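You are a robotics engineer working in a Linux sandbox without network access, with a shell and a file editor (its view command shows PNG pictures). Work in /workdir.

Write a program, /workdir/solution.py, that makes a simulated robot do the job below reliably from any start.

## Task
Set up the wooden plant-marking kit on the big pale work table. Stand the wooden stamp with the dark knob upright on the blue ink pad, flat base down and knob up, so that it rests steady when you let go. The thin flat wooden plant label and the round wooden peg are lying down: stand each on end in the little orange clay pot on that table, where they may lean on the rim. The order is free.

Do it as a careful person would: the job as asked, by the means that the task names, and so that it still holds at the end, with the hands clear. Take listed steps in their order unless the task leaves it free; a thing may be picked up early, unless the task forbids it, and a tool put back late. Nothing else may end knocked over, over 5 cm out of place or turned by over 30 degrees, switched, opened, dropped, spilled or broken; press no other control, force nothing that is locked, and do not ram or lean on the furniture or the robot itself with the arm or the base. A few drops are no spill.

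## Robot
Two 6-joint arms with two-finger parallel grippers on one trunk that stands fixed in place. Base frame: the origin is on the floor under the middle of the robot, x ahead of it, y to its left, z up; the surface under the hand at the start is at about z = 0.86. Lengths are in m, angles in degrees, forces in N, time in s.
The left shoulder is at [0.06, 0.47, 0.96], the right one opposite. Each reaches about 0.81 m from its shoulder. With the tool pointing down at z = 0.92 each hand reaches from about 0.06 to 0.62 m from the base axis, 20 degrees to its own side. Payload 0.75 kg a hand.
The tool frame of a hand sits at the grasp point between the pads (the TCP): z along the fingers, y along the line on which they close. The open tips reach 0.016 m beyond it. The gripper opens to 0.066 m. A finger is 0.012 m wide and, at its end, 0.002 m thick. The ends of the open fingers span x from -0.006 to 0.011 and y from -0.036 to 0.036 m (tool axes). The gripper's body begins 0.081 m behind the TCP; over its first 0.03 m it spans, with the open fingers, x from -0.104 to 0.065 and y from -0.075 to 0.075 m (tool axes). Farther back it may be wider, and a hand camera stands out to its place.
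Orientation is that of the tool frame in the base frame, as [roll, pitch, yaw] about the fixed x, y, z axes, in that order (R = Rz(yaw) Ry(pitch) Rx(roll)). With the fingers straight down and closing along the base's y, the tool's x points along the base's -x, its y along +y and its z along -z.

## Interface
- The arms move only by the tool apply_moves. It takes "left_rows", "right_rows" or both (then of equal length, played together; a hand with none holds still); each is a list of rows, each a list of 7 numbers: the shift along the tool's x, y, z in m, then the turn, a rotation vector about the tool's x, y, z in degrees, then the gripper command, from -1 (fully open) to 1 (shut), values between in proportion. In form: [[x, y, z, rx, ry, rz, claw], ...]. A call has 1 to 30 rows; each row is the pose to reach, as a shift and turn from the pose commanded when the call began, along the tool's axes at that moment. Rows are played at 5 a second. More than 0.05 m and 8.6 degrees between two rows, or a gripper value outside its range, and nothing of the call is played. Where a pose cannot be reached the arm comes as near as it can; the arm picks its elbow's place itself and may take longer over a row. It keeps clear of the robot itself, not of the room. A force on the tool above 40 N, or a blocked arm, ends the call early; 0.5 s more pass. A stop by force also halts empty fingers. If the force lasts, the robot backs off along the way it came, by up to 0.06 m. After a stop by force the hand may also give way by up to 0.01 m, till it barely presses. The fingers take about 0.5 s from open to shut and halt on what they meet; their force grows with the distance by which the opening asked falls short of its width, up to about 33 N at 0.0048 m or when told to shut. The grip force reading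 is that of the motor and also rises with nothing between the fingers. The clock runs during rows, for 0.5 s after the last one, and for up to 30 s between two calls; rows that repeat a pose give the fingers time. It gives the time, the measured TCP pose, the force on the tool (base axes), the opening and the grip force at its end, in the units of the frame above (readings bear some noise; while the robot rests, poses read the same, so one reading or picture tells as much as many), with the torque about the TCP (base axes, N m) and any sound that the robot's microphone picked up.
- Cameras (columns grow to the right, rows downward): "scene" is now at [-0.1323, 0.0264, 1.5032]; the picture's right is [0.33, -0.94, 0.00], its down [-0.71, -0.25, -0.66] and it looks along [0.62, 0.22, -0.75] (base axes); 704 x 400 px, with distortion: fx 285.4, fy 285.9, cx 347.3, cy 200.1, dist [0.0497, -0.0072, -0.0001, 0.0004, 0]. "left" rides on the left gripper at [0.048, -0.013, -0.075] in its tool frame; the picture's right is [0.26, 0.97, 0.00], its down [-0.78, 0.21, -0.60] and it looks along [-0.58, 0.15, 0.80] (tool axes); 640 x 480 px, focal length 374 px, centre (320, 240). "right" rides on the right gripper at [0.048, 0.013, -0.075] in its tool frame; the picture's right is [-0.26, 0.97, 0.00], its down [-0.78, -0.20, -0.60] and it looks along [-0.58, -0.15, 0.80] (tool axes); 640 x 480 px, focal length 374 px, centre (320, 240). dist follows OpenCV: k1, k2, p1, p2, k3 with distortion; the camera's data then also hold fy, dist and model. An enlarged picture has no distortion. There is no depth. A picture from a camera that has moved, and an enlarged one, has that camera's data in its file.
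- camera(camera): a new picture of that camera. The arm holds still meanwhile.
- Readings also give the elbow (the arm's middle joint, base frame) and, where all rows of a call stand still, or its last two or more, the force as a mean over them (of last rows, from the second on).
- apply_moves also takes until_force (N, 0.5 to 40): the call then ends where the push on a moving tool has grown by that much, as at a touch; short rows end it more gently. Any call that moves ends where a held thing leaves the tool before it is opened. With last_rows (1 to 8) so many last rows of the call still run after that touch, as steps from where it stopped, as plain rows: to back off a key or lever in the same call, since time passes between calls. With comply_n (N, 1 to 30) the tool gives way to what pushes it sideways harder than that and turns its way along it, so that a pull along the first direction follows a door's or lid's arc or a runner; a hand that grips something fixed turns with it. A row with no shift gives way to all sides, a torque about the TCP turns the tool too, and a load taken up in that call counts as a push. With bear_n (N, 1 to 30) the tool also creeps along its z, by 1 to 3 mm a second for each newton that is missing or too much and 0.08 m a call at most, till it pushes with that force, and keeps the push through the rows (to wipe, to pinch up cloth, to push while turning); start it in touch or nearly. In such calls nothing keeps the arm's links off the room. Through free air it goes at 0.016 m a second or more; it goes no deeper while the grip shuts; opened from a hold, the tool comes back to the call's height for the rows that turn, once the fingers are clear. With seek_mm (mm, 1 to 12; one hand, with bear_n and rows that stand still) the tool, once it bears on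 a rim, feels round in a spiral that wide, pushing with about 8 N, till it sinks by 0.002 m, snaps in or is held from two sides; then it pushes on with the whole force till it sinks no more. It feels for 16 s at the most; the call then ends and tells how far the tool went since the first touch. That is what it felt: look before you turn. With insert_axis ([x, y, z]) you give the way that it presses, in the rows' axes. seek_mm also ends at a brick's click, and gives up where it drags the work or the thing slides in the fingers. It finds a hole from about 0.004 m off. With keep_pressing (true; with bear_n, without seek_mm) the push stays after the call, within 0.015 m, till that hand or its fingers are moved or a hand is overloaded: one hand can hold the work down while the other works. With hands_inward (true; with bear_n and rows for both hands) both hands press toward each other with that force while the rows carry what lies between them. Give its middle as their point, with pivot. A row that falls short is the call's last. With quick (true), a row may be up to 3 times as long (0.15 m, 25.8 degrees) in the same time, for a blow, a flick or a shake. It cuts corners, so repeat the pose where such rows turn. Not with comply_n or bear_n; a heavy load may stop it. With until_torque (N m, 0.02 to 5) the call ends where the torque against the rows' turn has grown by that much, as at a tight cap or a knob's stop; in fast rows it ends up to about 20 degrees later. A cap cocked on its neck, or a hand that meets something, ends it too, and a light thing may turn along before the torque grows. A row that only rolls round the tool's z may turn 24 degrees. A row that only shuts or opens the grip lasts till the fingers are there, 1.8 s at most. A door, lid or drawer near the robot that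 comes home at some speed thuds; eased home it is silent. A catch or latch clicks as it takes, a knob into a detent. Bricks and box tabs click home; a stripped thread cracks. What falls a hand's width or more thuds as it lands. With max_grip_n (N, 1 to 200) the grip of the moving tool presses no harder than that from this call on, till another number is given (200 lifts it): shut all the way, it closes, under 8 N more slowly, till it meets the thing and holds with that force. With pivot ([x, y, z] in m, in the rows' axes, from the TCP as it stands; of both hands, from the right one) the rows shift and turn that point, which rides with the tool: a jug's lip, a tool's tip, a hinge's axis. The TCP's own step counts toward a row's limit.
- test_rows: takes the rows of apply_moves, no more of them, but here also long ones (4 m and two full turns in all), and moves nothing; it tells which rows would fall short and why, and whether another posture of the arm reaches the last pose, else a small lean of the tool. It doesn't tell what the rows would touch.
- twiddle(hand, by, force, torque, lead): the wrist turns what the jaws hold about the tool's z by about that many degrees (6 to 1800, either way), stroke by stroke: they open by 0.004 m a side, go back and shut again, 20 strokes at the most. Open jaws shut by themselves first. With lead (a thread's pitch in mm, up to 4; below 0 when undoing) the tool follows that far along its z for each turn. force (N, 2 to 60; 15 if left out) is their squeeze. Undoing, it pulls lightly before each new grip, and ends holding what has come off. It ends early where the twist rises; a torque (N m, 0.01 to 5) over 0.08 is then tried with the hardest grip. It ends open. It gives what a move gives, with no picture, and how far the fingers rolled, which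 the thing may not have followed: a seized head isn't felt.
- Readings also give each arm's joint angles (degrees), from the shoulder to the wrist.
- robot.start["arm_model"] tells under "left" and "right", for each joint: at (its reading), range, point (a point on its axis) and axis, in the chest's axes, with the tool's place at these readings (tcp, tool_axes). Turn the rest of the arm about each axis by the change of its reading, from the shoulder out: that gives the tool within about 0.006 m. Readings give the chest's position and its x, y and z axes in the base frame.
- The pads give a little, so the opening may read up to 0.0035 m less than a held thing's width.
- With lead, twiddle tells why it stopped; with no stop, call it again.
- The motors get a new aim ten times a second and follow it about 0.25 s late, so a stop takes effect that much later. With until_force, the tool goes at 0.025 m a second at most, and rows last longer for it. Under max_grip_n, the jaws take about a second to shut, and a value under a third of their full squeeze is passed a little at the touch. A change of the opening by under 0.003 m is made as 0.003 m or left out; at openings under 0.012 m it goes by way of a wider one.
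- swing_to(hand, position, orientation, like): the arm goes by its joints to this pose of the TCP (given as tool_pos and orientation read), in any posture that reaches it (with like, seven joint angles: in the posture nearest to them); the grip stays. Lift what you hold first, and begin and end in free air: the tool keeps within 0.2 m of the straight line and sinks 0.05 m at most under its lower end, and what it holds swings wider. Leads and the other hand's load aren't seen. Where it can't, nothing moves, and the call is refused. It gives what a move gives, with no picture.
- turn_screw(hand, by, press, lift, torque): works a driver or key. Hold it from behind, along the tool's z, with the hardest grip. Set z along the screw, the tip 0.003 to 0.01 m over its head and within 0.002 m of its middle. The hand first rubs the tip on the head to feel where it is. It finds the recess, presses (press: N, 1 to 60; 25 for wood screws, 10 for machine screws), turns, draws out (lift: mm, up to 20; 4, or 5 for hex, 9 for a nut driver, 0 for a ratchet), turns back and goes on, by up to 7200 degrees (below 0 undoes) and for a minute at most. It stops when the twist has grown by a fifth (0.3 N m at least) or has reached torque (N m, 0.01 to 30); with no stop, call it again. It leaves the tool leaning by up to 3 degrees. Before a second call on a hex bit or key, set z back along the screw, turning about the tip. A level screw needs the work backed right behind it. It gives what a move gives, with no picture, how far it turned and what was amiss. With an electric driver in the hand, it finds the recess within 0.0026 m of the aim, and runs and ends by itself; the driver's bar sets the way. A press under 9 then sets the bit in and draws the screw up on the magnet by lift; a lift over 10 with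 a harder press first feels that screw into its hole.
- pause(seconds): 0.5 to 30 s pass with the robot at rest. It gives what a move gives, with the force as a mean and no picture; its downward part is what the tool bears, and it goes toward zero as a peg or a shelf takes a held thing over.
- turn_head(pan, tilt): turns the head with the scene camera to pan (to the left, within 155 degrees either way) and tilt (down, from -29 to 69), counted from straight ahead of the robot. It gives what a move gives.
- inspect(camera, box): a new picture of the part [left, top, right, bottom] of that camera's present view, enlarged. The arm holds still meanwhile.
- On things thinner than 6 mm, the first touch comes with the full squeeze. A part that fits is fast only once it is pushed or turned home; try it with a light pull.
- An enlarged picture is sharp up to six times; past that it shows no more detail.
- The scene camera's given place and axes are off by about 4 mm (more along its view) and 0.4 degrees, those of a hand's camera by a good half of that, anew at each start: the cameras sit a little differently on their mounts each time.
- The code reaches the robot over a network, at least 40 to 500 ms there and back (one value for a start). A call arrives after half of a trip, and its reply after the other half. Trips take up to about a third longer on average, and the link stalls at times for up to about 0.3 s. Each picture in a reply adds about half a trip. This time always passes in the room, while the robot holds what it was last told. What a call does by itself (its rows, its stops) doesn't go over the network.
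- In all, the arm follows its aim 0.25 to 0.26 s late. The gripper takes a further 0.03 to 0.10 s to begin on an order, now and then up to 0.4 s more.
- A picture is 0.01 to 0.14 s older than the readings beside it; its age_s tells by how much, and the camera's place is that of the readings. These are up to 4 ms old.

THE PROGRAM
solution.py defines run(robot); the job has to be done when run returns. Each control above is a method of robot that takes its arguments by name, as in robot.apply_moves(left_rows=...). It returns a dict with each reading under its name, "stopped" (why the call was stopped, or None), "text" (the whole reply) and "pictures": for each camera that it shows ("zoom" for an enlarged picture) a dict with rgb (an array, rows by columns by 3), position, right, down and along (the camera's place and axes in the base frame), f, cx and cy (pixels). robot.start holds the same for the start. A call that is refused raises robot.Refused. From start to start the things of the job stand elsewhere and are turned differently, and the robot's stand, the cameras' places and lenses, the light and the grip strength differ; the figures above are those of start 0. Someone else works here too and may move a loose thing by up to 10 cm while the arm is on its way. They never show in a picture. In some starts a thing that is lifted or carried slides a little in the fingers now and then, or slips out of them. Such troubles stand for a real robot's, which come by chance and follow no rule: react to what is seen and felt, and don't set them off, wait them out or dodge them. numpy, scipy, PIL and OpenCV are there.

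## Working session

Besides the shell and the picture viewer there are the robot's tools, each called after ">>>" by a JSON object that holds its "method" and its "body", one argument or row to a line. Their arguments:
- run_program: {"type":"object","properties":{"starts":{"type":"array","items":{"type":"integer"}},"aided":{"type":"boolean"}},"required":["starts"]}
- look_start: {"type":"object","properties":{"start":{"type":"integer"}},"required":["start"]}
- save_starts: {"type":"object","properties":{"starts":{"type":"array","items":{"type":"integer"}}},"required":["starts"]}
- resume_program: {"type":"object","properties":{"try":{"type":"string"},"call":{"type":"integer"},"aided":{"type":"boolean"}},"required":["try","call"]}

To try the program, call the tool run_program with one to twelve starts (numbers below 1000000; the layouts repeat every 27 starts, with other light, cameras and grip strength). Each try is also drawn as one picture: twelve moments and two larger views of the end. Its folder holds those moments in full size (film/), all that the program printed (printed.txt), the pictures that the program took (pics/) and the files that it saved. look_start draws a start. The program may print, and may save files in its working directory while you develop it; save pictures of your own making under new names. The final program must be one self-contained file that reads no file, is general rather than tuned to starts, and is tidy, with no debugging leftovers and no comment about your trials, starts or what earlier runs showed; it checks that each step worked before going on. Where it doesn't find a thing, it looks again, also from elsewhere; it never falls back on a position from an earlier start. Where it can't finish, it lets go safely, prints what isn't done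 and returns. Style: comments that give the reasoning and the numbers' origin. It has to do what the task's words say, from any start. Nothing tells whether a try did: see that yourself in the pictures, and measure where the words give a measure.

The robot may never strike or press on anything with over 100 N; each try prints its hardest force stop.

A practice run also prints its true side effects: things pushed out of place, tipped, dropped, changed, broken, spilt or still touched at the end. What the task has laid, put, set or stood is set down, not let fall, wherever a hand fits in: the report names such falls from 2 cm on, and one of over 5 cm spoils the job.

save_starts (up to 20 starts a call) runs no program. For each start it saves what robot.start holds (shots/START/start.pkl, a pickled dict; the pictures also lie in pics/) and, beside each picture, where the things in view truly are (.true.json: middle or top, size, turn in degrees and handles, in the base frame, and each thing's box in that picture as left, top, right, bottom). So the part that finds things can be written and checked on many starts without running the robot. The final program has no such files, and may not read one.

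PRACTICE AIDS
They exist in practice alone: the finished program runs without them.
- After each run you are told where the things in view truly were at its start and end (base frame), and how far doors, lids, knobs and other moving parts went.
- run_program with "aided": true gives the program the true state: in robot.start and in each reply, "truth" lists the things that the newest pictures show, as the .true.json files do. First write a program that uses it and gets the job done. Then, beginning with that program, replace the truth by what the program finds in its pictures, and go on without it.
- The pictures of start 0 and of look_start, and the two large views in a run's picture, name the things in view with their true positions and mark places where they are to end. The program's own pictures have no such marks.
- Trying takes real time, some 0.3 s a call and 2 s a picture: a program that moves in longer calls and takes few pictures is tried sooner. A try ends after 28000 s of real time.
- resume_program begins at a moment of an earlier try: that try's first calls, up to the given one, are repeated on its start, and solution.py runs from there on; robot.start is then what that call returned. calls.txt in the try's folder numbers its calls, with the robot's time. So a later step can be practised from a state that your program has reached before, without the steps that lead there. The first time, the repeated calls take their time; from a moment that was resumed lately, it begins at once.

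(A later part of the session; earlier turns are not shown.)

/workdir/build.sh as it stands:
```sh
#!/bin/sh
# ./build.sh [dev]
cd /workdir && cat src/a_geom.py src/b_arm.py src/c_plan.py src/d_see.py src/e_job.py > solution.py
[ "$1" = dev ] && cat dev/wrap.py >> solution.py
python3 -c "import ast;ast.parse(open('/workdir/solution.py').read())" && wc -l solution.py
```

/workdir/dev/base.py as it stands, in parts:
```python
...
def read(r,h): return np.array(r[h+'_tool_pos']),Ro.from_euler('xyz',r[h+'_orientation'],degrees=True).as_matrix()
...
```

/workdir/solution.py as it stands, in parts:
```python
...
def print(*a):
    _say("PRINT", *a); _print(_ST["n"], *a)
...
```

View /workdir/v/a.png

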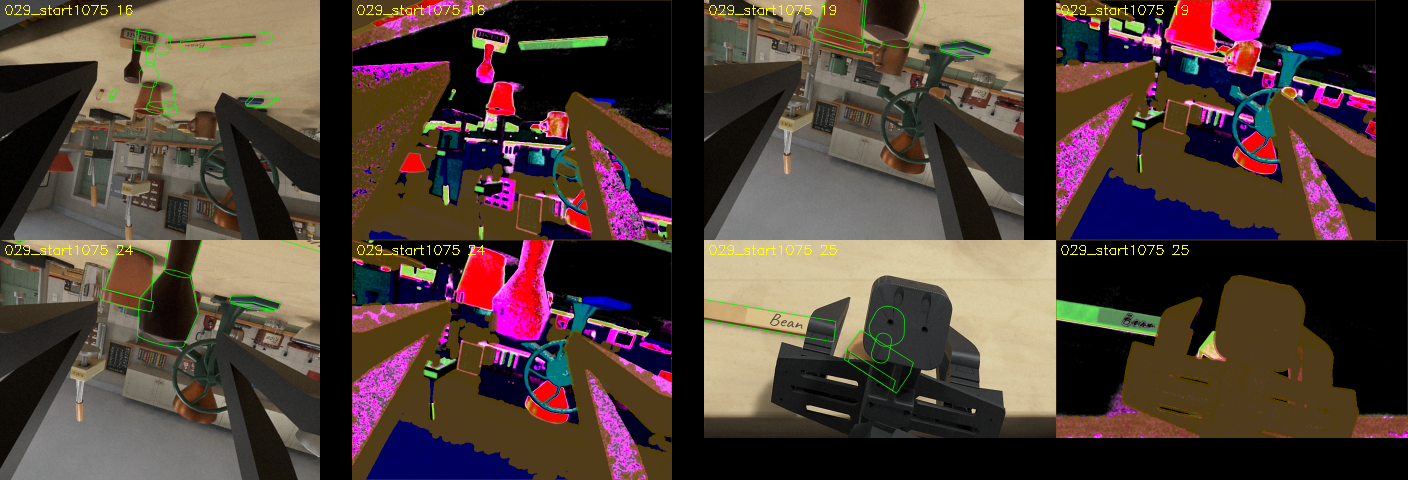

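```bash
cd /workdir && ./build.sh dev && awk 'length>104' src/*.py; cat dev/sm.py | head -30
```

```text
1757 solution.py
# short summary of runs: python3 dev/sm.py 009
import sys,glob,re
for d in sorted(glob.glob(f'/workdir/runs/{sys.argv[1]}*'),key=lambda d:int(d.split('start')[1])):
    ev=open(d+'/events.txt').read().split('\n');o=[]
    for l in ev:
        w=l.split()
        if len(w)<3:continue
        if w[2]=='lower':o.append('lo%s%s'%(w[3][0],re.findall(r'-?\d+\.?\d*',l.split('[')[1])[2]))
        if w[2]=='grip' and w[3]=='0.000':o.append('g%.1f'%(float(w[5])*1000))
        if w[2]=='plan_goal':o.append('c'+w[4])
        if w[2]=='see_hold' and w[3]=='False':o.append('mhNO')
        elif w[2]=='see_hold':o.append('mh'+','.join('%.0f'%float(x) for x in re.findall(r'-?\d+\.?\d*',l.split('foot')[1])[:6]))
        if w[2]=='look_from_aside':o.append('ASIDE')
        if w[2]=='in_place' and w[3]!='True':o.append('B'+w[3])
        if w[2]=='confirm' and re.search('[1-9]',l.split('confirm')[1]):o.append('SL'+l.split('confirm')[1].replace(' ',''))
        if w[2]=='search_pot':o.append('%s:%s/%s'%(w[3][0],w[-3],w[-2][1:]))
        if w[2]=='plan_transfer' and w[3]=='left':o.append('|'+w[4])
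        if w[2] in('PRINT','STOPPED'):o.append('<%s %s>'%(w[0],' '.join(w[3:]).replace('Trying again: ','')[:34]))
    print(d.split('/')[-1],' '.join(o))
```

>>> {"method": "run_program", "body": {
  "starts": [1110,1111,1112,1113,1114,1115,1116,1117,1118,1119,1236,1263],
  "aided": true
}}

```text
start 1110: the program ran to its end; ended at 179 s after 138 calls; force stops 0; side effects: none; picture: runs/030_start1110/film.png
truly, at the start (base frame, m): rubber stamp middle [0.401, 0.294, 0.896], turned -23.0 degrees; ink pad middle [0.512, 0.231, 0.867], turned 166.0 degrees; dolly peg middle [0.335, -0.014, 0.867], turned -136.0 degrees; seedling pot middle [0.346, 0.169, 0.894], turned -84.0 degrees; plant label middle [0.245, 0.132, 0.862], turned -122.0 degrees; grain mill crank middle [0.597, 0.357, 0.965], turned to 0.0 degrees (shut 0.0, open 360.0); citrus press ram middle [0.65, -0.4, 1.122], slid to 0.0 (shut 0.0, open 0.075); nutcracker ram middle [0.65, -0.62, 1.05], slid to 0.0 (shut 0.0, open 0.06); citrus press lever middle [0.716, -0.436, 1.294], turned to 0.0 degrees (shut 0.0, open 110.0); drinking glass middle [0.65, -0.4, 0.91], turned -71.0 degrees
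truly, at the end (base frame, m): rubber stamp middle [0.516, 0.23, 0.911], turned -4.0 degrees; ink pad middle [0.512, 0.231, 0.867], turned 166.0 degrees; dolly peg middle [0.337, 0.152, 0.916], turned -114.0 degrees; seedling pot middle [0.346, 0.169, 0.894], turned -84.0 degrees; plant label middle [0.359, 0.191, 0.923], turned -26.0 degrees; grain mill crank middle [0.597, 0.357, 0.965], turned to 0.0 degrees (shut 0.0, open 360.0); nutcracker ram middle [0.65, -0.62, 1.05], slid to 0.0 (shut 0.0, open 0.06); citrus press ram middle [0.65, -0.4, 1.122], slid to 0.0 (shut 0.0, open 0.075)
truly, parts that move: grain mill crank turns from 0 (shut) to 360 (open) degrees: 0 at the start, 0 to 0 on the way, 0 at the end; citrus press ram slides from 0 (shut) to 75 (open) mm: 0 at the start, 0 to 0 on the way, 0 at the end; nutcracker ram slides from 0 (shut) to 60 (open) mm: 0 at the start, 0 to 0 on the way, 0 at the end; citrus press lever turns from 0 (shut) to 110 (open) degrees: 0 at the start, 0 to 0 on the way, 0 at the end; coffee mill crank turns from 0 (shut) to 360 (open) degrees: 0 at the start, 0 to 0 on the way, 0 at the end
138 Done: the stamp stands on the pad, the peg and the label in the pot.

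start 1111: the program ran to its end; ended at 230 s after 155 calls; force stops 0; side effects: none; picture: runs/030_start1111/film.png
truly, at the start (base frame, m): rubber stamp middle [0.334, 0.237, 0.896], turned 79.0 degrees; ink pad middle [0.545, 0.181, 0.867], turned -179.0 degrees; dolly peg middle [0.328, 0.064, 0.867], turned 6.0 degrees; seedling pot middle [0.438, 0.057, 0.894], turned -161.0 degrees; plant label middle [0.247, 0.15, 0.862], turned -26.0 degrees; coffee mill crank middle [0.619, -0.04, 1.051], turned to 0.0 degrees (shut 0.0, open 360.0); grain mill crank middle [0.597, 0.357, 0.965], turned to 0.0 degrees (shut 0.0, open 360.0)
truly, at the end (base frame, m): rubber stamp middle [0.55, 0.182, 0.911], turned 164.0 degrees; ink pad middle [0.545, 0.181, 0.867], turned -179.0 degrees; dolly peg middle [0.418, 0.057, 0.914], turned 4.0 degrees; seedling pot middle [0.436, 0.057, 0.894], turned -162.0 degrees; plant label middle [0.448, 0.035, 0.921], turned -152.0 degrees; nutcracker ram middle [0.65, -0.62, 1.05], slid to 0.0 (shut 0.0, open 0.06); citrus press ram middle [0.65, -0.4, 1.122], slid to 0.0 (shut 0.0, open 0.075); grain mill crank middle [0.597, 0.357, 0.965], turned to 0.0 degrees (shut 0.0, open 360.0)
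truly, parts that move: coffee mill crank turns from 0 (shut) to 360 (open) degrees: 0 at the start, 0 to 0 on the way, 0 at the end; grain mill crank turns from 0 (shut) to 360 (open) degrees: 0 at the start, 0 to 0 on the way, 0 at the end; citrus press ram slides from 0 (shut) to 75 (open) mm: 0 at the start, 0 to 0 on the way, 0 at the end; nutcracker ram slides from 0 (shut) to 60 (open) mm: 0 at the start, 0 to 0 on the way, 0 at the end; nutcracker lever turns from 0 (shut) to 110 (open) degrees: 0 at the start, 0 to 0 on the way, 0 at the end; citrus press lever turns from 0 (shut) to 110 (open) degrees: 0 at the start, 0 to 0 on the way, 0 at the end
99 Trying again: the label is not where it was.
155 Done: the stamp stands on the pad, the peg and the label in the pot.

start 1112: the program ran to its end; ended at 186 s after 149 calls; force stops 0; side effects: none; picture: runs/030_start1112/film.png
truly, at the start (base frame, m): rubber stamp middle [0.377, 0.356, 0.896], turned 98.0 degrees; ink pad middle [0.424, 0.231, 0.867], turned -164.0 degrees; dolly peg middle [0.301, 0.098, 0.867], turned -27.0 degrees; seedling pot middle [0.486, 0.074, 0.894], turned -55.0 degrees; plant label middle [0.245, 0.258, 0.862], turned 164.0 degrees; grain mill crank middle [0.597, 0.357, 0.965], turned to 0.0 degrees (shut 0.0, open 360.0); citrus press ram middle [0.65, -0.4, 1.122], slid to 0.0 (shut 0.0, open 0.075); nutcracker ram middle [0.65, -0.62, 1.05], slid to 0.0 (shut 0.0, open 0.06); citrus press lever middle [0.716, -0.436, 1.294], turned to 0.0 degrees (shut 0.0, open 110.0); drinking glass middle [0.65, -0.4, 0.91], turned -71.0 degrees
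truly, at the end (base frame, m): rubber stamp middle [0.422, 0.231, 0.911], turned 37.0 degrees; ink pad middle [0.424, 0.231, 0.867], turned -165.0 degrees; dolly peg middle [0.476, 0.058, 0.914], turned 61.0 degrees; seedling pot middle [0.486, 0.074, 0.894], turned -54.0 degrees; plant label middle [0.482, 0.099, 0.921], turned -168.0 degrees; nutcracker ram middle [0.65, -0.62, 1.05], slid to 0.0 (shut 0.0, open 0.06); citrus press ram middle [0.65, -0.4, 1.122], slid to 0.0 (shut 0.0, open 0.075); grain mill crank middle [0.597, 0.357, 0.965], turned to 0.0 degrees (shut 0.0, open 360.0)
truly, parts that move: grain mill crank turns from 0 (shut) to 360 (open) degrees: 0 at the start, 0 to 0 on the way, 0 at the end; citrus press ram slides from 0 (shut) to 75 (open) mm: 0 at the start, 0 to 0 on the way, 0 at the end; nutcracker ram slides from 0 (shut) to 60 (open) mm: 0 at the start, 0 to 0 on the way, 0 at the end; citrus press lever turns from 0 (shut) to 110 (open) degrees: 0 at the start, 0 to 0 on the way, 0 at the end; coffee mill crank turns from 0 (shut) to 360 (open) degrees: 0 at the start, 0 to 0 on the way, 0 at the end
100 Trying again: the label is not where it was.
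149 Done: the stamp stands on the pad, the peg and the label in the pot.

start 1113: the program ran to its end; ended at 185 s after 132 calls; force stops 0; side effects: none; picture: runs/030_start1113/film.png
truly, at the start (base frame, m): rubber stamp middle [0.316, 0.243, 0.896], turned 150.0 degrees; ink pad middle [0.6, 0.133, 0.867], turned 77.0 degrees; dolly peg middle [0.411, -0.193, 0.867], turned 139.0 degrees; seedling pot middle [0.447, 0.132, 0.894], turned 13.0 degrees; plant label middle [0.327, -0.047, 0.862], turned 44.0 degrees; coffee mill crank middle [0.669, 0.01, 1.051], turned to 0.0 degrees (shut 0.0, open 360.0); grain mill crank middle [0.647, 0.408, 0.965], turned to 0.0 degrees (shut 0.0, open 360.0)
truly, at the end (base frame, m): rubber stamp middle [0.606, 0.138, 0.911], turned 92.0 degrees; ink pad middle [0.6, 0.133, 0.867], turned 77.0 degrees; dolly peg middle [0.449, 0.152, 0.916], turned 82.0 degrees; seedling pot middle [0.447, 0.132, 0.894], turned 13.0 degrees; plant label middle [0.434, 0.112, 0.921], turned 147.0 degrees
truly, parts that move: coffee mill crank turns from 0 (shut) to 360 (open) degrees: 0 at the start, 0 to 0 on the way, 0 at the end; grain mill crank turns from 0 (shut) to 360 (open) degrees: 0 at the start, 0 to 0 on the way, 0 at the end; citrus press ram slides from 0 (shut) to 75 (open) mm: 0 at the start, 0 to 0 on the way, 0 at the end; nutcracker ram slides from 0 (shut) to 60 (open) mm: 0 at the start, 0 to 0 on the way, 0 at the end; citrus press lever turns from 0 (shut) to 110 (open) degrees: 0 at the start, 0 to 0 on the way, 0 at the end; nutcracker lever turns from 0 (shut) to 110 (open) degrees: 0 at the start, 0 to 0 on the way, 0 at the end
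132 Done: the stamp stands on the pad, the peg and the label in the pot.

start 1114: the program ran to its end; ended at 208 s after 136 calls; force stops 0; side effects: none; picture: runs/030_start1114/film.png
truly, at the start (base frame, m): rubber stamp middle [0.364, 0.204, 0.896], turned -83.0 degrees; ink pad middle [0.534, 0.303, 0.867], turned -111.0 degrees; dolly peg middle [0.515, -0.125, 0.867], turned 155.0 degrees; seedling pot middle [0.474, 0.024, 0.894], turned -80.0 degrees; plant label middle [0.324, -0.024, 0.862], turned -42.0 degrees; coffee mill crank middle [0.619, 0.01, 1.051], turned to 0.0 degrees (shut 0.0, open 360.0); grain mill crank middle [0.597, 0.407, 0.965], turned to 0.0 degrees (shut 0.0, open 360.0)
truly, at the end (base frame, m): rubber stamp middle [0.529, 0.302, 0.911], turned -96.0 degrees; ink pad middle [0.534, 0.303, 0.867], turned -112.0 degrees; dolly peg middle [0.454, 0.017, 0.915], turned -155.0 degrees; seedling pot middle [0.474, 0.024, 0.894], turned -80.0 degrees; plant label middle [0.484, 0.001, 0.922], turned 26.0 degrees; nutcracker ram middle [0.65, -0.57, 1.05], slid to 0.0 (shut 0.0, open 0.06); grain mill crank middle [0.597, 0.407, 0.965], turned to 0.0 degrees (shut 0.0, open 360.0)
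truly, parts that move: coffee mill crank turns from 0 (shut) to 360 (open) degrees: 0 at the start, 0 to 0 on the way, 0 at the end; grain mill crank turns from 0 (shut) to 360 (open) degrees: 0 at the start, 0 to 0 on the way, 0 at the end; nutcracker ram slides from 0 (shut) to 60 (open) mm: 0 at the start, 0 to 0 on the way, 0 at the end; citrus press ram slides from 0 (shut) to 75 (open) mm: 0 at the start, 0 to 0 on the way, 0 at the end; nutcracker lever turns from 0 (shut) to 110 (open) degrees: 0 at the start, 0 to 0 on the way, 0 at the end; citrus press lever turns from 0 (shut) to 110 (open) degrees: 0 at the start, 0 to 0 on the way, 0 at the end
136 Done: the stamp stands on the pad, the peg and the label in the pot.

start 1115: the program ran to its end; ended at 229 s after 153 calls; force stops 0; side effects: none; picture: runs/030_start1115/film.png
truly, at the start (base frame, m): rubber stamp middle [0.439, 0.268, 0.896], turned 67.0 degrees; ink pad middle [0.543, 0.218, 0.867], turned 5.0 degrees; dolly peg middle [0.275, 0.135, 0.867], turned -175.0 degrees; seedling pot middle [0.404, 0.121, 0.894], turned -116.0 degrees; plant label middle [0.248, 0.272, 0.862], turned -48.0 degrees; grain mill crank middle [0.597, 0.407, 0.965], turned to 0.0 degrees (shut 0.0, open 360.0); citrus press ram middle [0.65, -0.35, 1.122], slid to 0.0 (shut 0.0, open 0.075); nutcracker ram middle [0.65, -0.57, 1.05], slid to 0.0 (shut 0.0, open 0.06); enamel bowl middle [0.71, 0.275, 0.891], turned -75.0 degrees; nutcracker lever middle [0.715, -0.606, 1.182], turned to 0.0 degrees (shut 0.0, open 110.0); citrus press lever middle [0.716, -0.386, 1.294], turned to 0.0 degrees (shut 0.0, open 110.0)
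truly, at the end (base frame, m): rubber stamp middle [0.543, 0.224, 0.911], turned 16.0 degrees; ink pad middle [0.543, 0.218, 0.867], turned 5.0 degrees; dolly peg middle [0.393, 0.105, 0.916], turned -124.0 degrees; seedling pot middle [0.404, 0.121, 0.894], turned -116.0 degrees; plant label middle [0.418, 0.14, 0.921], turned 142.0 degrees; nutcracker ram middle [0.65, -0.57, 1.05], slid to 0.0 (shut 0.0, open 0.06); grain mill crank middle [0.597, 0.407, 0.965], turned to 0.0 degrees (shut 0.0, open 360.0)
truly, parts that move: grain mill crank turns from 0 (shut) to 360 (open) degrees: 0 at the start, 0 to 0 on the way, 0 at the end; citrus press ram slides from 0 (shut) to 75 (open) mm: 0 at the start, 0 to 0 on the way, 0 at the end; nutcracker ram slides from 0 (shut) to 60 (open) mm: 0 at the start, 0 to 0 on the way, 0 at the end; nutcracker lever turns from 0 (shut) to 110 (open) degrees: 0 at the start, 0 to 0 on the way, 0 at the end; citrus press lever turns from 0 (shut) to 110 (open) degrees: 0 at the start, 0 to 0 on the way, 0 at the end; coffee mill crank turns from 0 (shut) to 360 (open) degrees: 0 at the start, 0 to 0 on the way, 0 at the end
54 Trying again: the peg is not where it was.
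153 Done: the stamp stands on the pad, the peg and the label in the pot.

start 1116: the program ran to its end; ended at 246 s after 155 calls; force stops 0; side effects: none; picture: runs/030_start1116/film.png
truly, at the start (base frame, m): rubber stamp middle [0.336, 0.099, 0.896], turned -135.0 degrees; ink pad middle [0.327, 0.318, 0.867], turned -170.0 degrees; dolly peg middle [0.253, -0.07, 0.867], turned 22.0 degrees; seedling pot middle [0.428, -0.048, 0.894], turned -173.0 degrees; plant label middle [0.337, -0.009, 0.862], turned -173.0 degrees; coffee mill crank middle [0.619, 0.06, 1.051], turned to 0.0 degrees (shut 0.0, open 360.0); grain mill crank middle [0.597, 0.457, 0.965], turned to 0.0 degrees (shut 0.0, open 360.0); citrus press ram middle [0.65, -0.3, 1.122], slid to 0.0 (shut 0.0, open 0.075)
truly, at the end (base frame, m): rubber stamp middle [0.328, 0.317, 0.911], turned -158.0 degrees; ink pad middle [0.327, 0.318, 0.867], turned -170.0 degrees; dolly peg middle [0.417, -0.031, 0.914], turned -62.0 degrees; seedling pot middle [0.428, -0.048, 0.894], turned -173.0 degrees; plant label middle [0.45, -0.062, 0.923], turned 60.0 degrees; grain mill crank middle [0.597, 0.457, 0.965], turned to 0.0 degrees (shut 0.0, open 360.0); nutcracker ram middle [0.65, -0.52, 1.05], slid to 0.0 (shut 0.0, open 0.06)
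truly, parts that move: coffee mill crank turns from 0 (shut) to 360 (open) degrees: 0 at the start, 0 to 0 on the way, 0 at the end; grain mill crank turns from 0 (shut) to 360 (open) degrees: 0 at the start, 0 to 0 on the way, 0 at the end; citrus press ram slides from 0 (shut) to 75 (open) mm: 0 at the start, 0 to 0 on the way, 0 at the end; nutcracker ram slides from 0 (shut) to 60 (open) mm: 0 at the start, 0 to 0 on the way, 0 at the end; nutcracker lever turns from 0 (shut) to 110 (open) degrees: 0 at the start, 0 to 0 on the way, 0 at the end; citrus press lever turns from 0 (shut) to 110 (open) degrees: 0 at the start, 0 to 0 on the way, 0 at the end
57 Trying again: the peg is not where it was.
155 Done: the stamp stands on the pad, the peg and the label in the pot.

start 1117: the program ran to its end; ended at 223 s after 138 calls; force stops 0; side effects: none; picture: runs/030_start1117/film.png
truly, at the start (base frame, m): rubber stamp middle [0.301, -0.078, 0.896], turned 72.0 degrees; ink pad middle [0.414, 0.05, 0.867], turned -132.0 degrees; dolly peg middle [0.351, -0.376, 0.867], turned -171.0 degrees; seedling pot middle [0.428, -0.164, 0.894], turned 3.0 degrees; plant label middle [0.245, -0.21, 0.862], turned 170.0 degrees; grain mill crank middle [0.597, 0.408, 0.965], turned to 0.0 degrees (shut 0.0, open 360.0); citrus press ram middle [0.65, -0.35, 1.122], slid to 0.0 (shut 0.0, open 0.075); nutcracker ram middle [0.65, -0.57, 1.05], slid to 0.0 (shut 0.0, open 0.06); drinking glass middle [0.65, -0.35, 0.91], turned -71.0 degrees; enamel bowl middle [0.71, 0.275, 0.891], turned -75.0 degrees
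truly, at the end (base frame, m): rubber stamp middle [0.414, 0.052, 0.911], turned 62.0 degrees; ink pad middle [0.414, 0.05, 0.867], turned -132.0 degrees; dolly peg middle [0.421, -0.147, 0.913], turned -71.0 degrees; seedling pot middle [0.428, -0.164, 0.894], turned 3.0 degrees; plant label middle [0.441, -0.187, 0.922], turned -155.0 degrees; grain mill crank middle [0.597, 0.408, 0.965], turned to 0.0 degrees (shut 0.0, open 360.0); nutcracker ram middle [0.65, -0.57, 1.05], slid to 0.0 (shut 0.0, open 0.06)
truly, parts that move: grain mill crank turns from 0 (shut) to 360 (open) degrees: 0 at the start, 0 to 0 on the way, 0 at the end; citrus press ram slides from 0 (shut) to 75 (open) mm: 0 at the start, 0 to 0 on the way, 0 at the end; nutcracker ram slides from 0 (shut) to 60 (open) mm: 0 at the start, 0 to 0 on the way, 0 at the end; coffee mill crank turns from 0 (shut) to 360 (open) degrees: 0 at the start, 0 to 0 on the way, 0 at the end; nutcracker lever turns from 0 (shut) to 110 (open) degrees: 0 at the start, 0 to 0 on the way, 0 at the end; citrus press lever turns from 0 (shut) to 110 (open) degrees: 0 at the start, 0 to 0 on the way, 0 at the end
90 Trying again: the label is not where it was.
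138 Done: the stamp stands on the pad, the peg and the label in the pot.

start 1118: the program ran to its end; ended at 214 s after 138 calls; force stops 0; side effects: none; picture: runs/030_start1118/film.png
truly, at the start (base frame, m): rubber stamp middle [0.382, 0.027, 0.896], turned 114.0 degrees; ink pad middle [0.517, 0.123, 0.867], turned 167.0 degrees; dolly peg middle [0.253, -0.299, 0.867], turned 176.0 degrees; seedling pot middle [0.334, -0.199, 0.894], turned 20.0 degrees; plant label middle [0.339, -0.084, 0.862], turned -69.0 degrees; coffee mill crank middle [0.619, -0.04, 1.051], turned to 0.0 degrees (shut 0.0, open 360.0); citrus press ram middle [0.65, -0.4, 1.122], slid to 0.0 (shut 0.0, open 0.075)
truly, at the end (base frame, m): rubber stamp middle [0.521, 0.123, 0.911], turned 151.0 degrees; ink pad middle [0.517, 0.123, 0.867], turned 167.0 degrees; dolly peg middle [0.349, -0.212, 0.913], turned 143.0 degrees; seedling pot middle [0.334, -0.199, 0.894], turned 20.0 degrees; plant label middle [0.322, -0.176, 0.923], turned -148.0 degrees; nutcracker ram middle [0.65, -0.62, 1.05], slid to 0.0 (shut 0.0, open 0.06); citrus press ram middle [0.65, -0.4, 1.122], slid to 0.0 (shut 0.0, open 0.075); grain mill crank middle [0.597, 0.357, 0.965], turned to 0.0 degrees (shut 0.0, open 360.0)
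truly, parts that move: coffee mill crank turns from 0 (shut) to 360 (open) degrees: 0 at the start, 0 to 0 on the way, 0 at the end; citrus press ram slides from 0 (shut) to 75 (open) mm: 0 at the start, 0 to 0 on the way, 0 at the end; grain mill crank turns from 0 (shut) to 360 (open) degrees: 0 at the start, 0 to 0 on the way, 0 at the end; nutcracker ram slides from 0 (shut) to 60 (open) mm: 0 at the start, 0 to 0 on the way, 0 at the end; citrus press lever turns from 0 (shut) to 110 (open) degrees: 0 at the start, 0 to 0 on the way, 0 at the end; nutcracker lever turns from 0 (shut) to 110 (open) degrees: 0 at the start, 0 to 0 on the way, 0 at the end
138 Done: the stamp stands on the pad, the peg and the label in the pot.

start 1119: the program ran to its end; ended at 203 s after 134 calls; force stops 0; side effects: none; picture: runs/030_start1119/film.png
truly, at the start (base frame, m): rubber stamp middle [0.302, 0.373, 0.896], turned -96.0 degrees; ink pad middle [0.359, 0.245, 0.867], turned 13.0 degrees; dolly peg middle [0.358, -0.014, 0.867], turned 15.0 degrees; seedling pot middle [0.474, 0.092, 0.894], turned -123.0 degrees; plant label middle [0.309, 0.146, 0.862], turned -49.0 degrees; nutcracker ram middle [0.7, -0.52, 1.05], slid to 0.0 (shut 0.0, open 0.06); citrus press ram middle [0.7, -0.3, 1.122], slid to 0.0 (shut 0.0, open 0.075); grain mill crank middle [0.647, 0.457, 0.965], turned to 0.0 degrees (shut 0.0, open 360.0)
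truly, at the end (base frame, m): rubber stamp middle [0.356, 0.249, 0.911], turned -153.0 degrees; ink pad middle [0.359, 0.245, 0.867], turned 13.0 degrees; dolly peg middle [0.461, 0.105, 0.914], turned -38.0 degrees; seedling pot middle [0.474, 0.092, 0.894], turned -123.0 degrees; plant label middle [0.49, 0.073, 0.92], turned 33.0 degrees; grain mill crank middle [0.647, 0.457, 0.965], turned to 0.0 degrees (shut 0.0, open 360.0)
truly, parts that move: nutcracker ram slides from 0 (shut) to 60 (open) mm: 0 at the start, 0 to 0 on the way, 0 at the end; citrus press ram slides from 0 (shut) to 75 (open) mm: 0 at the start, 0 to 0 on the way, 0 at the end; grain mill crank turns from 0 (shut) to 360 (open) degrees: 0 at the start, 0 to 0 on the way, 0 at the end; coffee mill crank turns from 0 (shut) to 360 (open) degrees: 0 at the start, 0 to 0 on the way, 0 at the end; citrus press lever turns from 0 (shut) to 110 (open) degrees: 0 at the start, 0 to 0 on the way, 0 at the end; nutcracker lever turns from 0 (shut) to 110 (open) degrees: 0 at the start, 0 to 0 on the way, 0 at the end
134 Done: the stamp stands on the pad, the peg and the label in the pot.

start 1236: the program ran to its end; ended at 246 s after 163 calls; force stops 0; side effects: none; picture: runs/030_start1236/film.png
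truly, at the start (base frame, m): rubber stamp middle [0.381, 0.322, 0.896], turned 51.0 degrees; ink pad middle [0.536, 0.352, 0.867], turned 15.0 degrees; dolly peg middle [0.369, -0.144, 0.867], turned -72.0 degrees; seedling pot middle [0.61, 0.137, 0.894], turned -81.0 degrees; plant label middle [0.474, 0.136, 0.862], turned 139.0 degrees; grain mill crank middle [0.597, 0.457, 0.965], turned to 0.0 degrees (shut 0.0, open 360.0); coffee mill crank middle [0.619, 0.06, 1.051], turned to 0.0 degrees (shut 0.0, open 360.0); nutcracker ram middle [0.65, -0.52, 1.05], slid to 0.0 (shut 0.0, open 0.06); citrus press ram middle [0.65, -0.3, 1.122], slid to 0.0 (shut 0.0, open 0.075); nutcracker lever middle [0.715, -0.556, 1.182], turned to 0.0 degrees (shut 0.0, open 110.0); enamel bowl middle [0.71, 0.325, 0.891], turned -75.0 degrees
truly, at the end (base frame, m): rubber stamp middle [0.533, 0.356, 0.911], turned 28.0 degrees; ink pad middle [0.536, 0.352, 0.867], turned 15.0 degrees; dolly peg middle [0.601, 0.152, 0.911], turned -99.0 degrees; seedling pot middle [0.611, 0.139, 0.894], turned -77.0 degrees; plant label middle [0.604, 0.149, 0.923], turned -140.0 degrees; grain mill crank middle [0.597, 0.457, 0.965], turned to 0.0 degrees (shut 0.0, open 360.0); nutcracker ram middle [0.65, -0.52, 1.05], slid to 0.0 (shut 0.0, open 0.06)
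truly, parts that move: grain mill crank turns from 0 (shut) to 360 (open) degrees: 0 at the start, 0 to 0 on the way, 0 at the end; coffee mill crank turns from 0 (shut) to 360 (open) degrees: 0 at the start, 0 to 0 on the way, -0 at the end; nutcracker ram slides from 0 (shut) to 60 (open) mm: 0 at the start, 0 to 0 on the way, 0 at the end; citrus press ram slides from 0 (shut) to 75 (open) mm: 0 at the start, 0 to 0 on the way, 0 at the end; nutcracker lever turns from 0 (shut) to 110 (open) degrees: 0 at the start, 0 to 0 on the way, 0 at the end
105 Trying again: the label is not where it was.
163 Done: the stamp stands on the pad, the peg and the label in the pot.

start 1263: the program ran to its end; ended at 266 s after 196 calls; force stops 0; side effects: none; picture: runs/030_start1263/film.png
truly, at the start (base frame, m): rubber stamp middle [0.381, 0.322, 0.896], turned 51.0 degrees; ink pad middle [0.536, 0.352, 0.867], turned 15.0 degrees; dolly peg middle [0.369, -0.144, 0.867], turned -72.0 degrees; seedling pot middle [0.61, 0.137, 0.894], turned -81.0 degrees; plant label middle [0.474, 0.136, 0.862], turned 139.0 degrees; coffee mill crank middle [0.619, 0.06, 1.051], turned to 0.0 degrees (shut 0.0, open 360.0); nutcracker ram middle [0.65, -0.52, 1.05], slid to 0.0 (shut 0.0, open 0.06); grain mill crank middle [0.597, 0.457, 0.965], turned to 0.0 degrees (shut 0.0, open 360.0); citrus press ram middle [0.65, -0.3, 1.122], slid to 0.0 (shut 0.0, open 0.075); nutcracker lever middle [0.715, -0.556, 1.182], turned to 0.0 degrees (shut 0.0, open 110.0)
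truly, at the end (base frame, m): rubber stamp middle [0.534, 0.355, 0.911], turned 27.0 degrees; ink pad middle [0.536, 0.352, 0.867], turned 15.0 degrees; dolly peg middle [0.604, 0.151, 0.911], turned -72.0 degrees; seedling pot middle [0.609, 0.136, 0.894], turned -83.0 degrees; plant label middle [0.584, 0.128, 0.923], turned -72.0 degrees; grain mill crank middle [0.597, 0.457, 0.965], turned to 0.0 degrees (shut 0.0, open 360.0); nutcracker ram middle [0.65, -0.52, 1.05], slid to 0.0 (shut 0.0, open 0.06)
truly, parts that move: coffee mill crank turns from 0 (shut) to 360 (open) degrees: 0 at the start, 0 to 0 on the way, 0 at the end; nutcracker ram slides from 0 (shut) to 60 (open) mm: 0 at the start, 0 to 0 on the way, 0 at the end; grain mill crank turns from 0 (shut) to 360 (open) degrees: 0 at the start, 0 to 0 on the way, 0 at the end; citrus press ram slides from 0 (shut) to 75 (open) mm: 0 at the start, 0 to 0 on the way, 0 at the end; nutcracker lever turns from 0 (shut) to 110 (open) degrees: 0 at the start, 0 to 0 on the way, 0 at the end
55 Trying again: the peg is not where it was.
131 Trying again: the left arm was stopped (stopped in row 6 (left hand): the held thing left the tool; the commanded pose is now the measured one).
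196 Done: the stamp stands on the pad, the peg and the label in the pot.
```

```bash
cd /workdir && python3 dev/nm.py 030; ./build.sh && cp solution.py dev/final_031.py && python3 -m py_compile solution.py && awk 'length>104' solution.py; grep -n -i -E "truth|open\(|pickle|debug|todo|imwrite|\.save|start [0-9]|layout|earlier run|trial|_LOG|time\.sleep" solution.py; grep -n "print(" solution.py; python3 - <<'E'
import ast,re
s=open('/workdir/solution.py').read();t=ast.parse(s)
names=[n.name for n in ast.walk(t) if isinstance(n,(ast.FunctionDef,ast.ClassDef))]+[x.id for n in t.body if isinstance(n,ast.Assign) for tt in n.targets for x in ast.walk(tt) if isinstance(x,ast.Name)]
print('unused:',[n for n in names if len(re.findall(r'\b'+n+r'\b',s))<2 and not n.startswith('__')])
E
sed -n '/def find_bounds/,/def search(self, kind, pictures/p;/def transfer/,/def is_done/p' solution.py
```

```text
030_start1110 
030_start1111 96:label43 97:label11
030_start1112 97:label13 98:label65
030_start1113 
030_start1114 
030_start1115 51:peg59 52:peg35
030_start1116 53:peg53
030_start1117 87:label60
030_start1118 
030_start1119 
030_start1236 102:label22 103:label31
030_start1263 52:peg56
1683 solution.py
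1674:                print(f"Trying again: {setback}.")
1681:        print(f"Not done: the {kind} is not seen standing at the {GOAL[kind]}.")
1683:        print("Done: the stamp stands on the pad, the peg and the label in the pot.")
unused: []
    def find_bounds(self, tiles):
        """Find the table's front edge, and fence off the row of machines along its back."""
        def from_above(colour, height):
            return np.max([tile.from_above(colour, height) for tile in tiles], 0)

        # The table's front face looks like a label, so nothing is looked for before the edge.
        bright = from_above("table", 0)[:, np.abs(AREA_Y[0]) < 0.4].mean(1) > 0.7
        self.front = AREA_X[bright.argmax(), 0]
        x, y = np.meshgrid(*[np.arange(-36, 37) * CELL] * 2, indexing="ij")
        # The front strip of a base plate, 0.11 m wide, with bare table before and beside it.
        plate = (x >= 0) & (x < 0.024) & (np.abs(y) < 0.055)
        bare = (x > -0.024) & (x < 0.024) & (np.abs(y) < 0.07) & ~plate
        stencil = plate / plate.sum() - bare / bare.sum()
        fronts, fixtures, self.handles = [], [], []
        for colour, height in MILLS:
            answer = cv2.filter2D(from_above(colour, 0.006), -1, stencil)
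            if answer.max() < 0.25:  # half of what a plate gives with the wheel before it
                raise Setback(f"the {colour} mill is not in sight")
            fronts.append(area_points(0).reshape(-1, 3)[answer.argmax()])
            # A plate may be half hidden, so its handle is then measured by itself.
            handle = Thing("handle", shift(*fronts[-1][:2] - [0.12, 0], height) @ turn(Y, 90))
            doubt = np.diag([0, 0, 0, 0.01, 0.02, 0]) ** 2
            found, match = self.close_up(handle).refine(handle, [], 0.035, doubt, handle.middle)
            radius, handle = (0.017, found) if match.contrast > FOUND else (0.03, handle)
            self.handles.append(handle)
            low, high = (-radius, -radius, -0.005), (radius, radius, 0.12)
            fixtures.append(Solid(handle.pose, low, high, True))
        # The green mill's wheel, 0.2 m across, carries the handle at its lowest point.
        hub = self.handles[0].pose @ shift(x=-0.095)
        fixtures.append(Solid(hub, (-0.105, -0.105, HEIGHT["handle"]), (0.105, 0.105, 0.12), True))
        # Cranks and dishes come 0.032 m before the plates; further right, a press stands 0.06 m out.
        # All are taken 5 mm larger than they are: better to brush the kit than a machine.
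        self.back, right = np.mean(fronts, 0)[X] - 0.037, fronts[0][Y] - 0.2
        self.fixtures = fixtures + [Solid(shift(), (self.back, right, TABLE + 0.045), (2, 2, 2)),
                                    Solid(shift(), (self.back + 0.03, right, 0), (2, 2, 2)),
                                    Solid(shift(), (self.back - 0.03, -2, 0), (2, right, 2))]

    def search(self, kind, pictures, strict=False):
    def transfer(self, kind):
        """Take one thing to its base, or if no grasp allows that, to a handier spot."""
        site = self.site(kind)
        for other in STICKS if kind in STICKS else ():
            if other != kind and other in self.things and not self.is_done(other):
                # The second stick is harder to bring in, so it is left the best side of the pot.
                site = self.site(kind, sides_taken(self.plans(self.things[other], self.site(other))))
        cost, arm, grasp, direct, _ = self.plan(self.things[kind], site)
        self.tries[arm.side, kind] += 1
        if np.isinf(cost):
            raise Setback(f"neither hand can take the {kind}")
        self.pick(arm, kind, grasp)
        if direct:
            self.deliver(arm, site.side_costs)
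        else:
            self.put_down(arm)

    def is_done(self, kind):
```

```bash
cd /workdir && wc -l solution.py && cmp solution.py dev/final_031.py && echo same && python3 -m py_compile solution.py && echo ok && grep -n "truth\|open(\|pickle" solution.py | head
```

```text
1683 solution.py
same
ok
```

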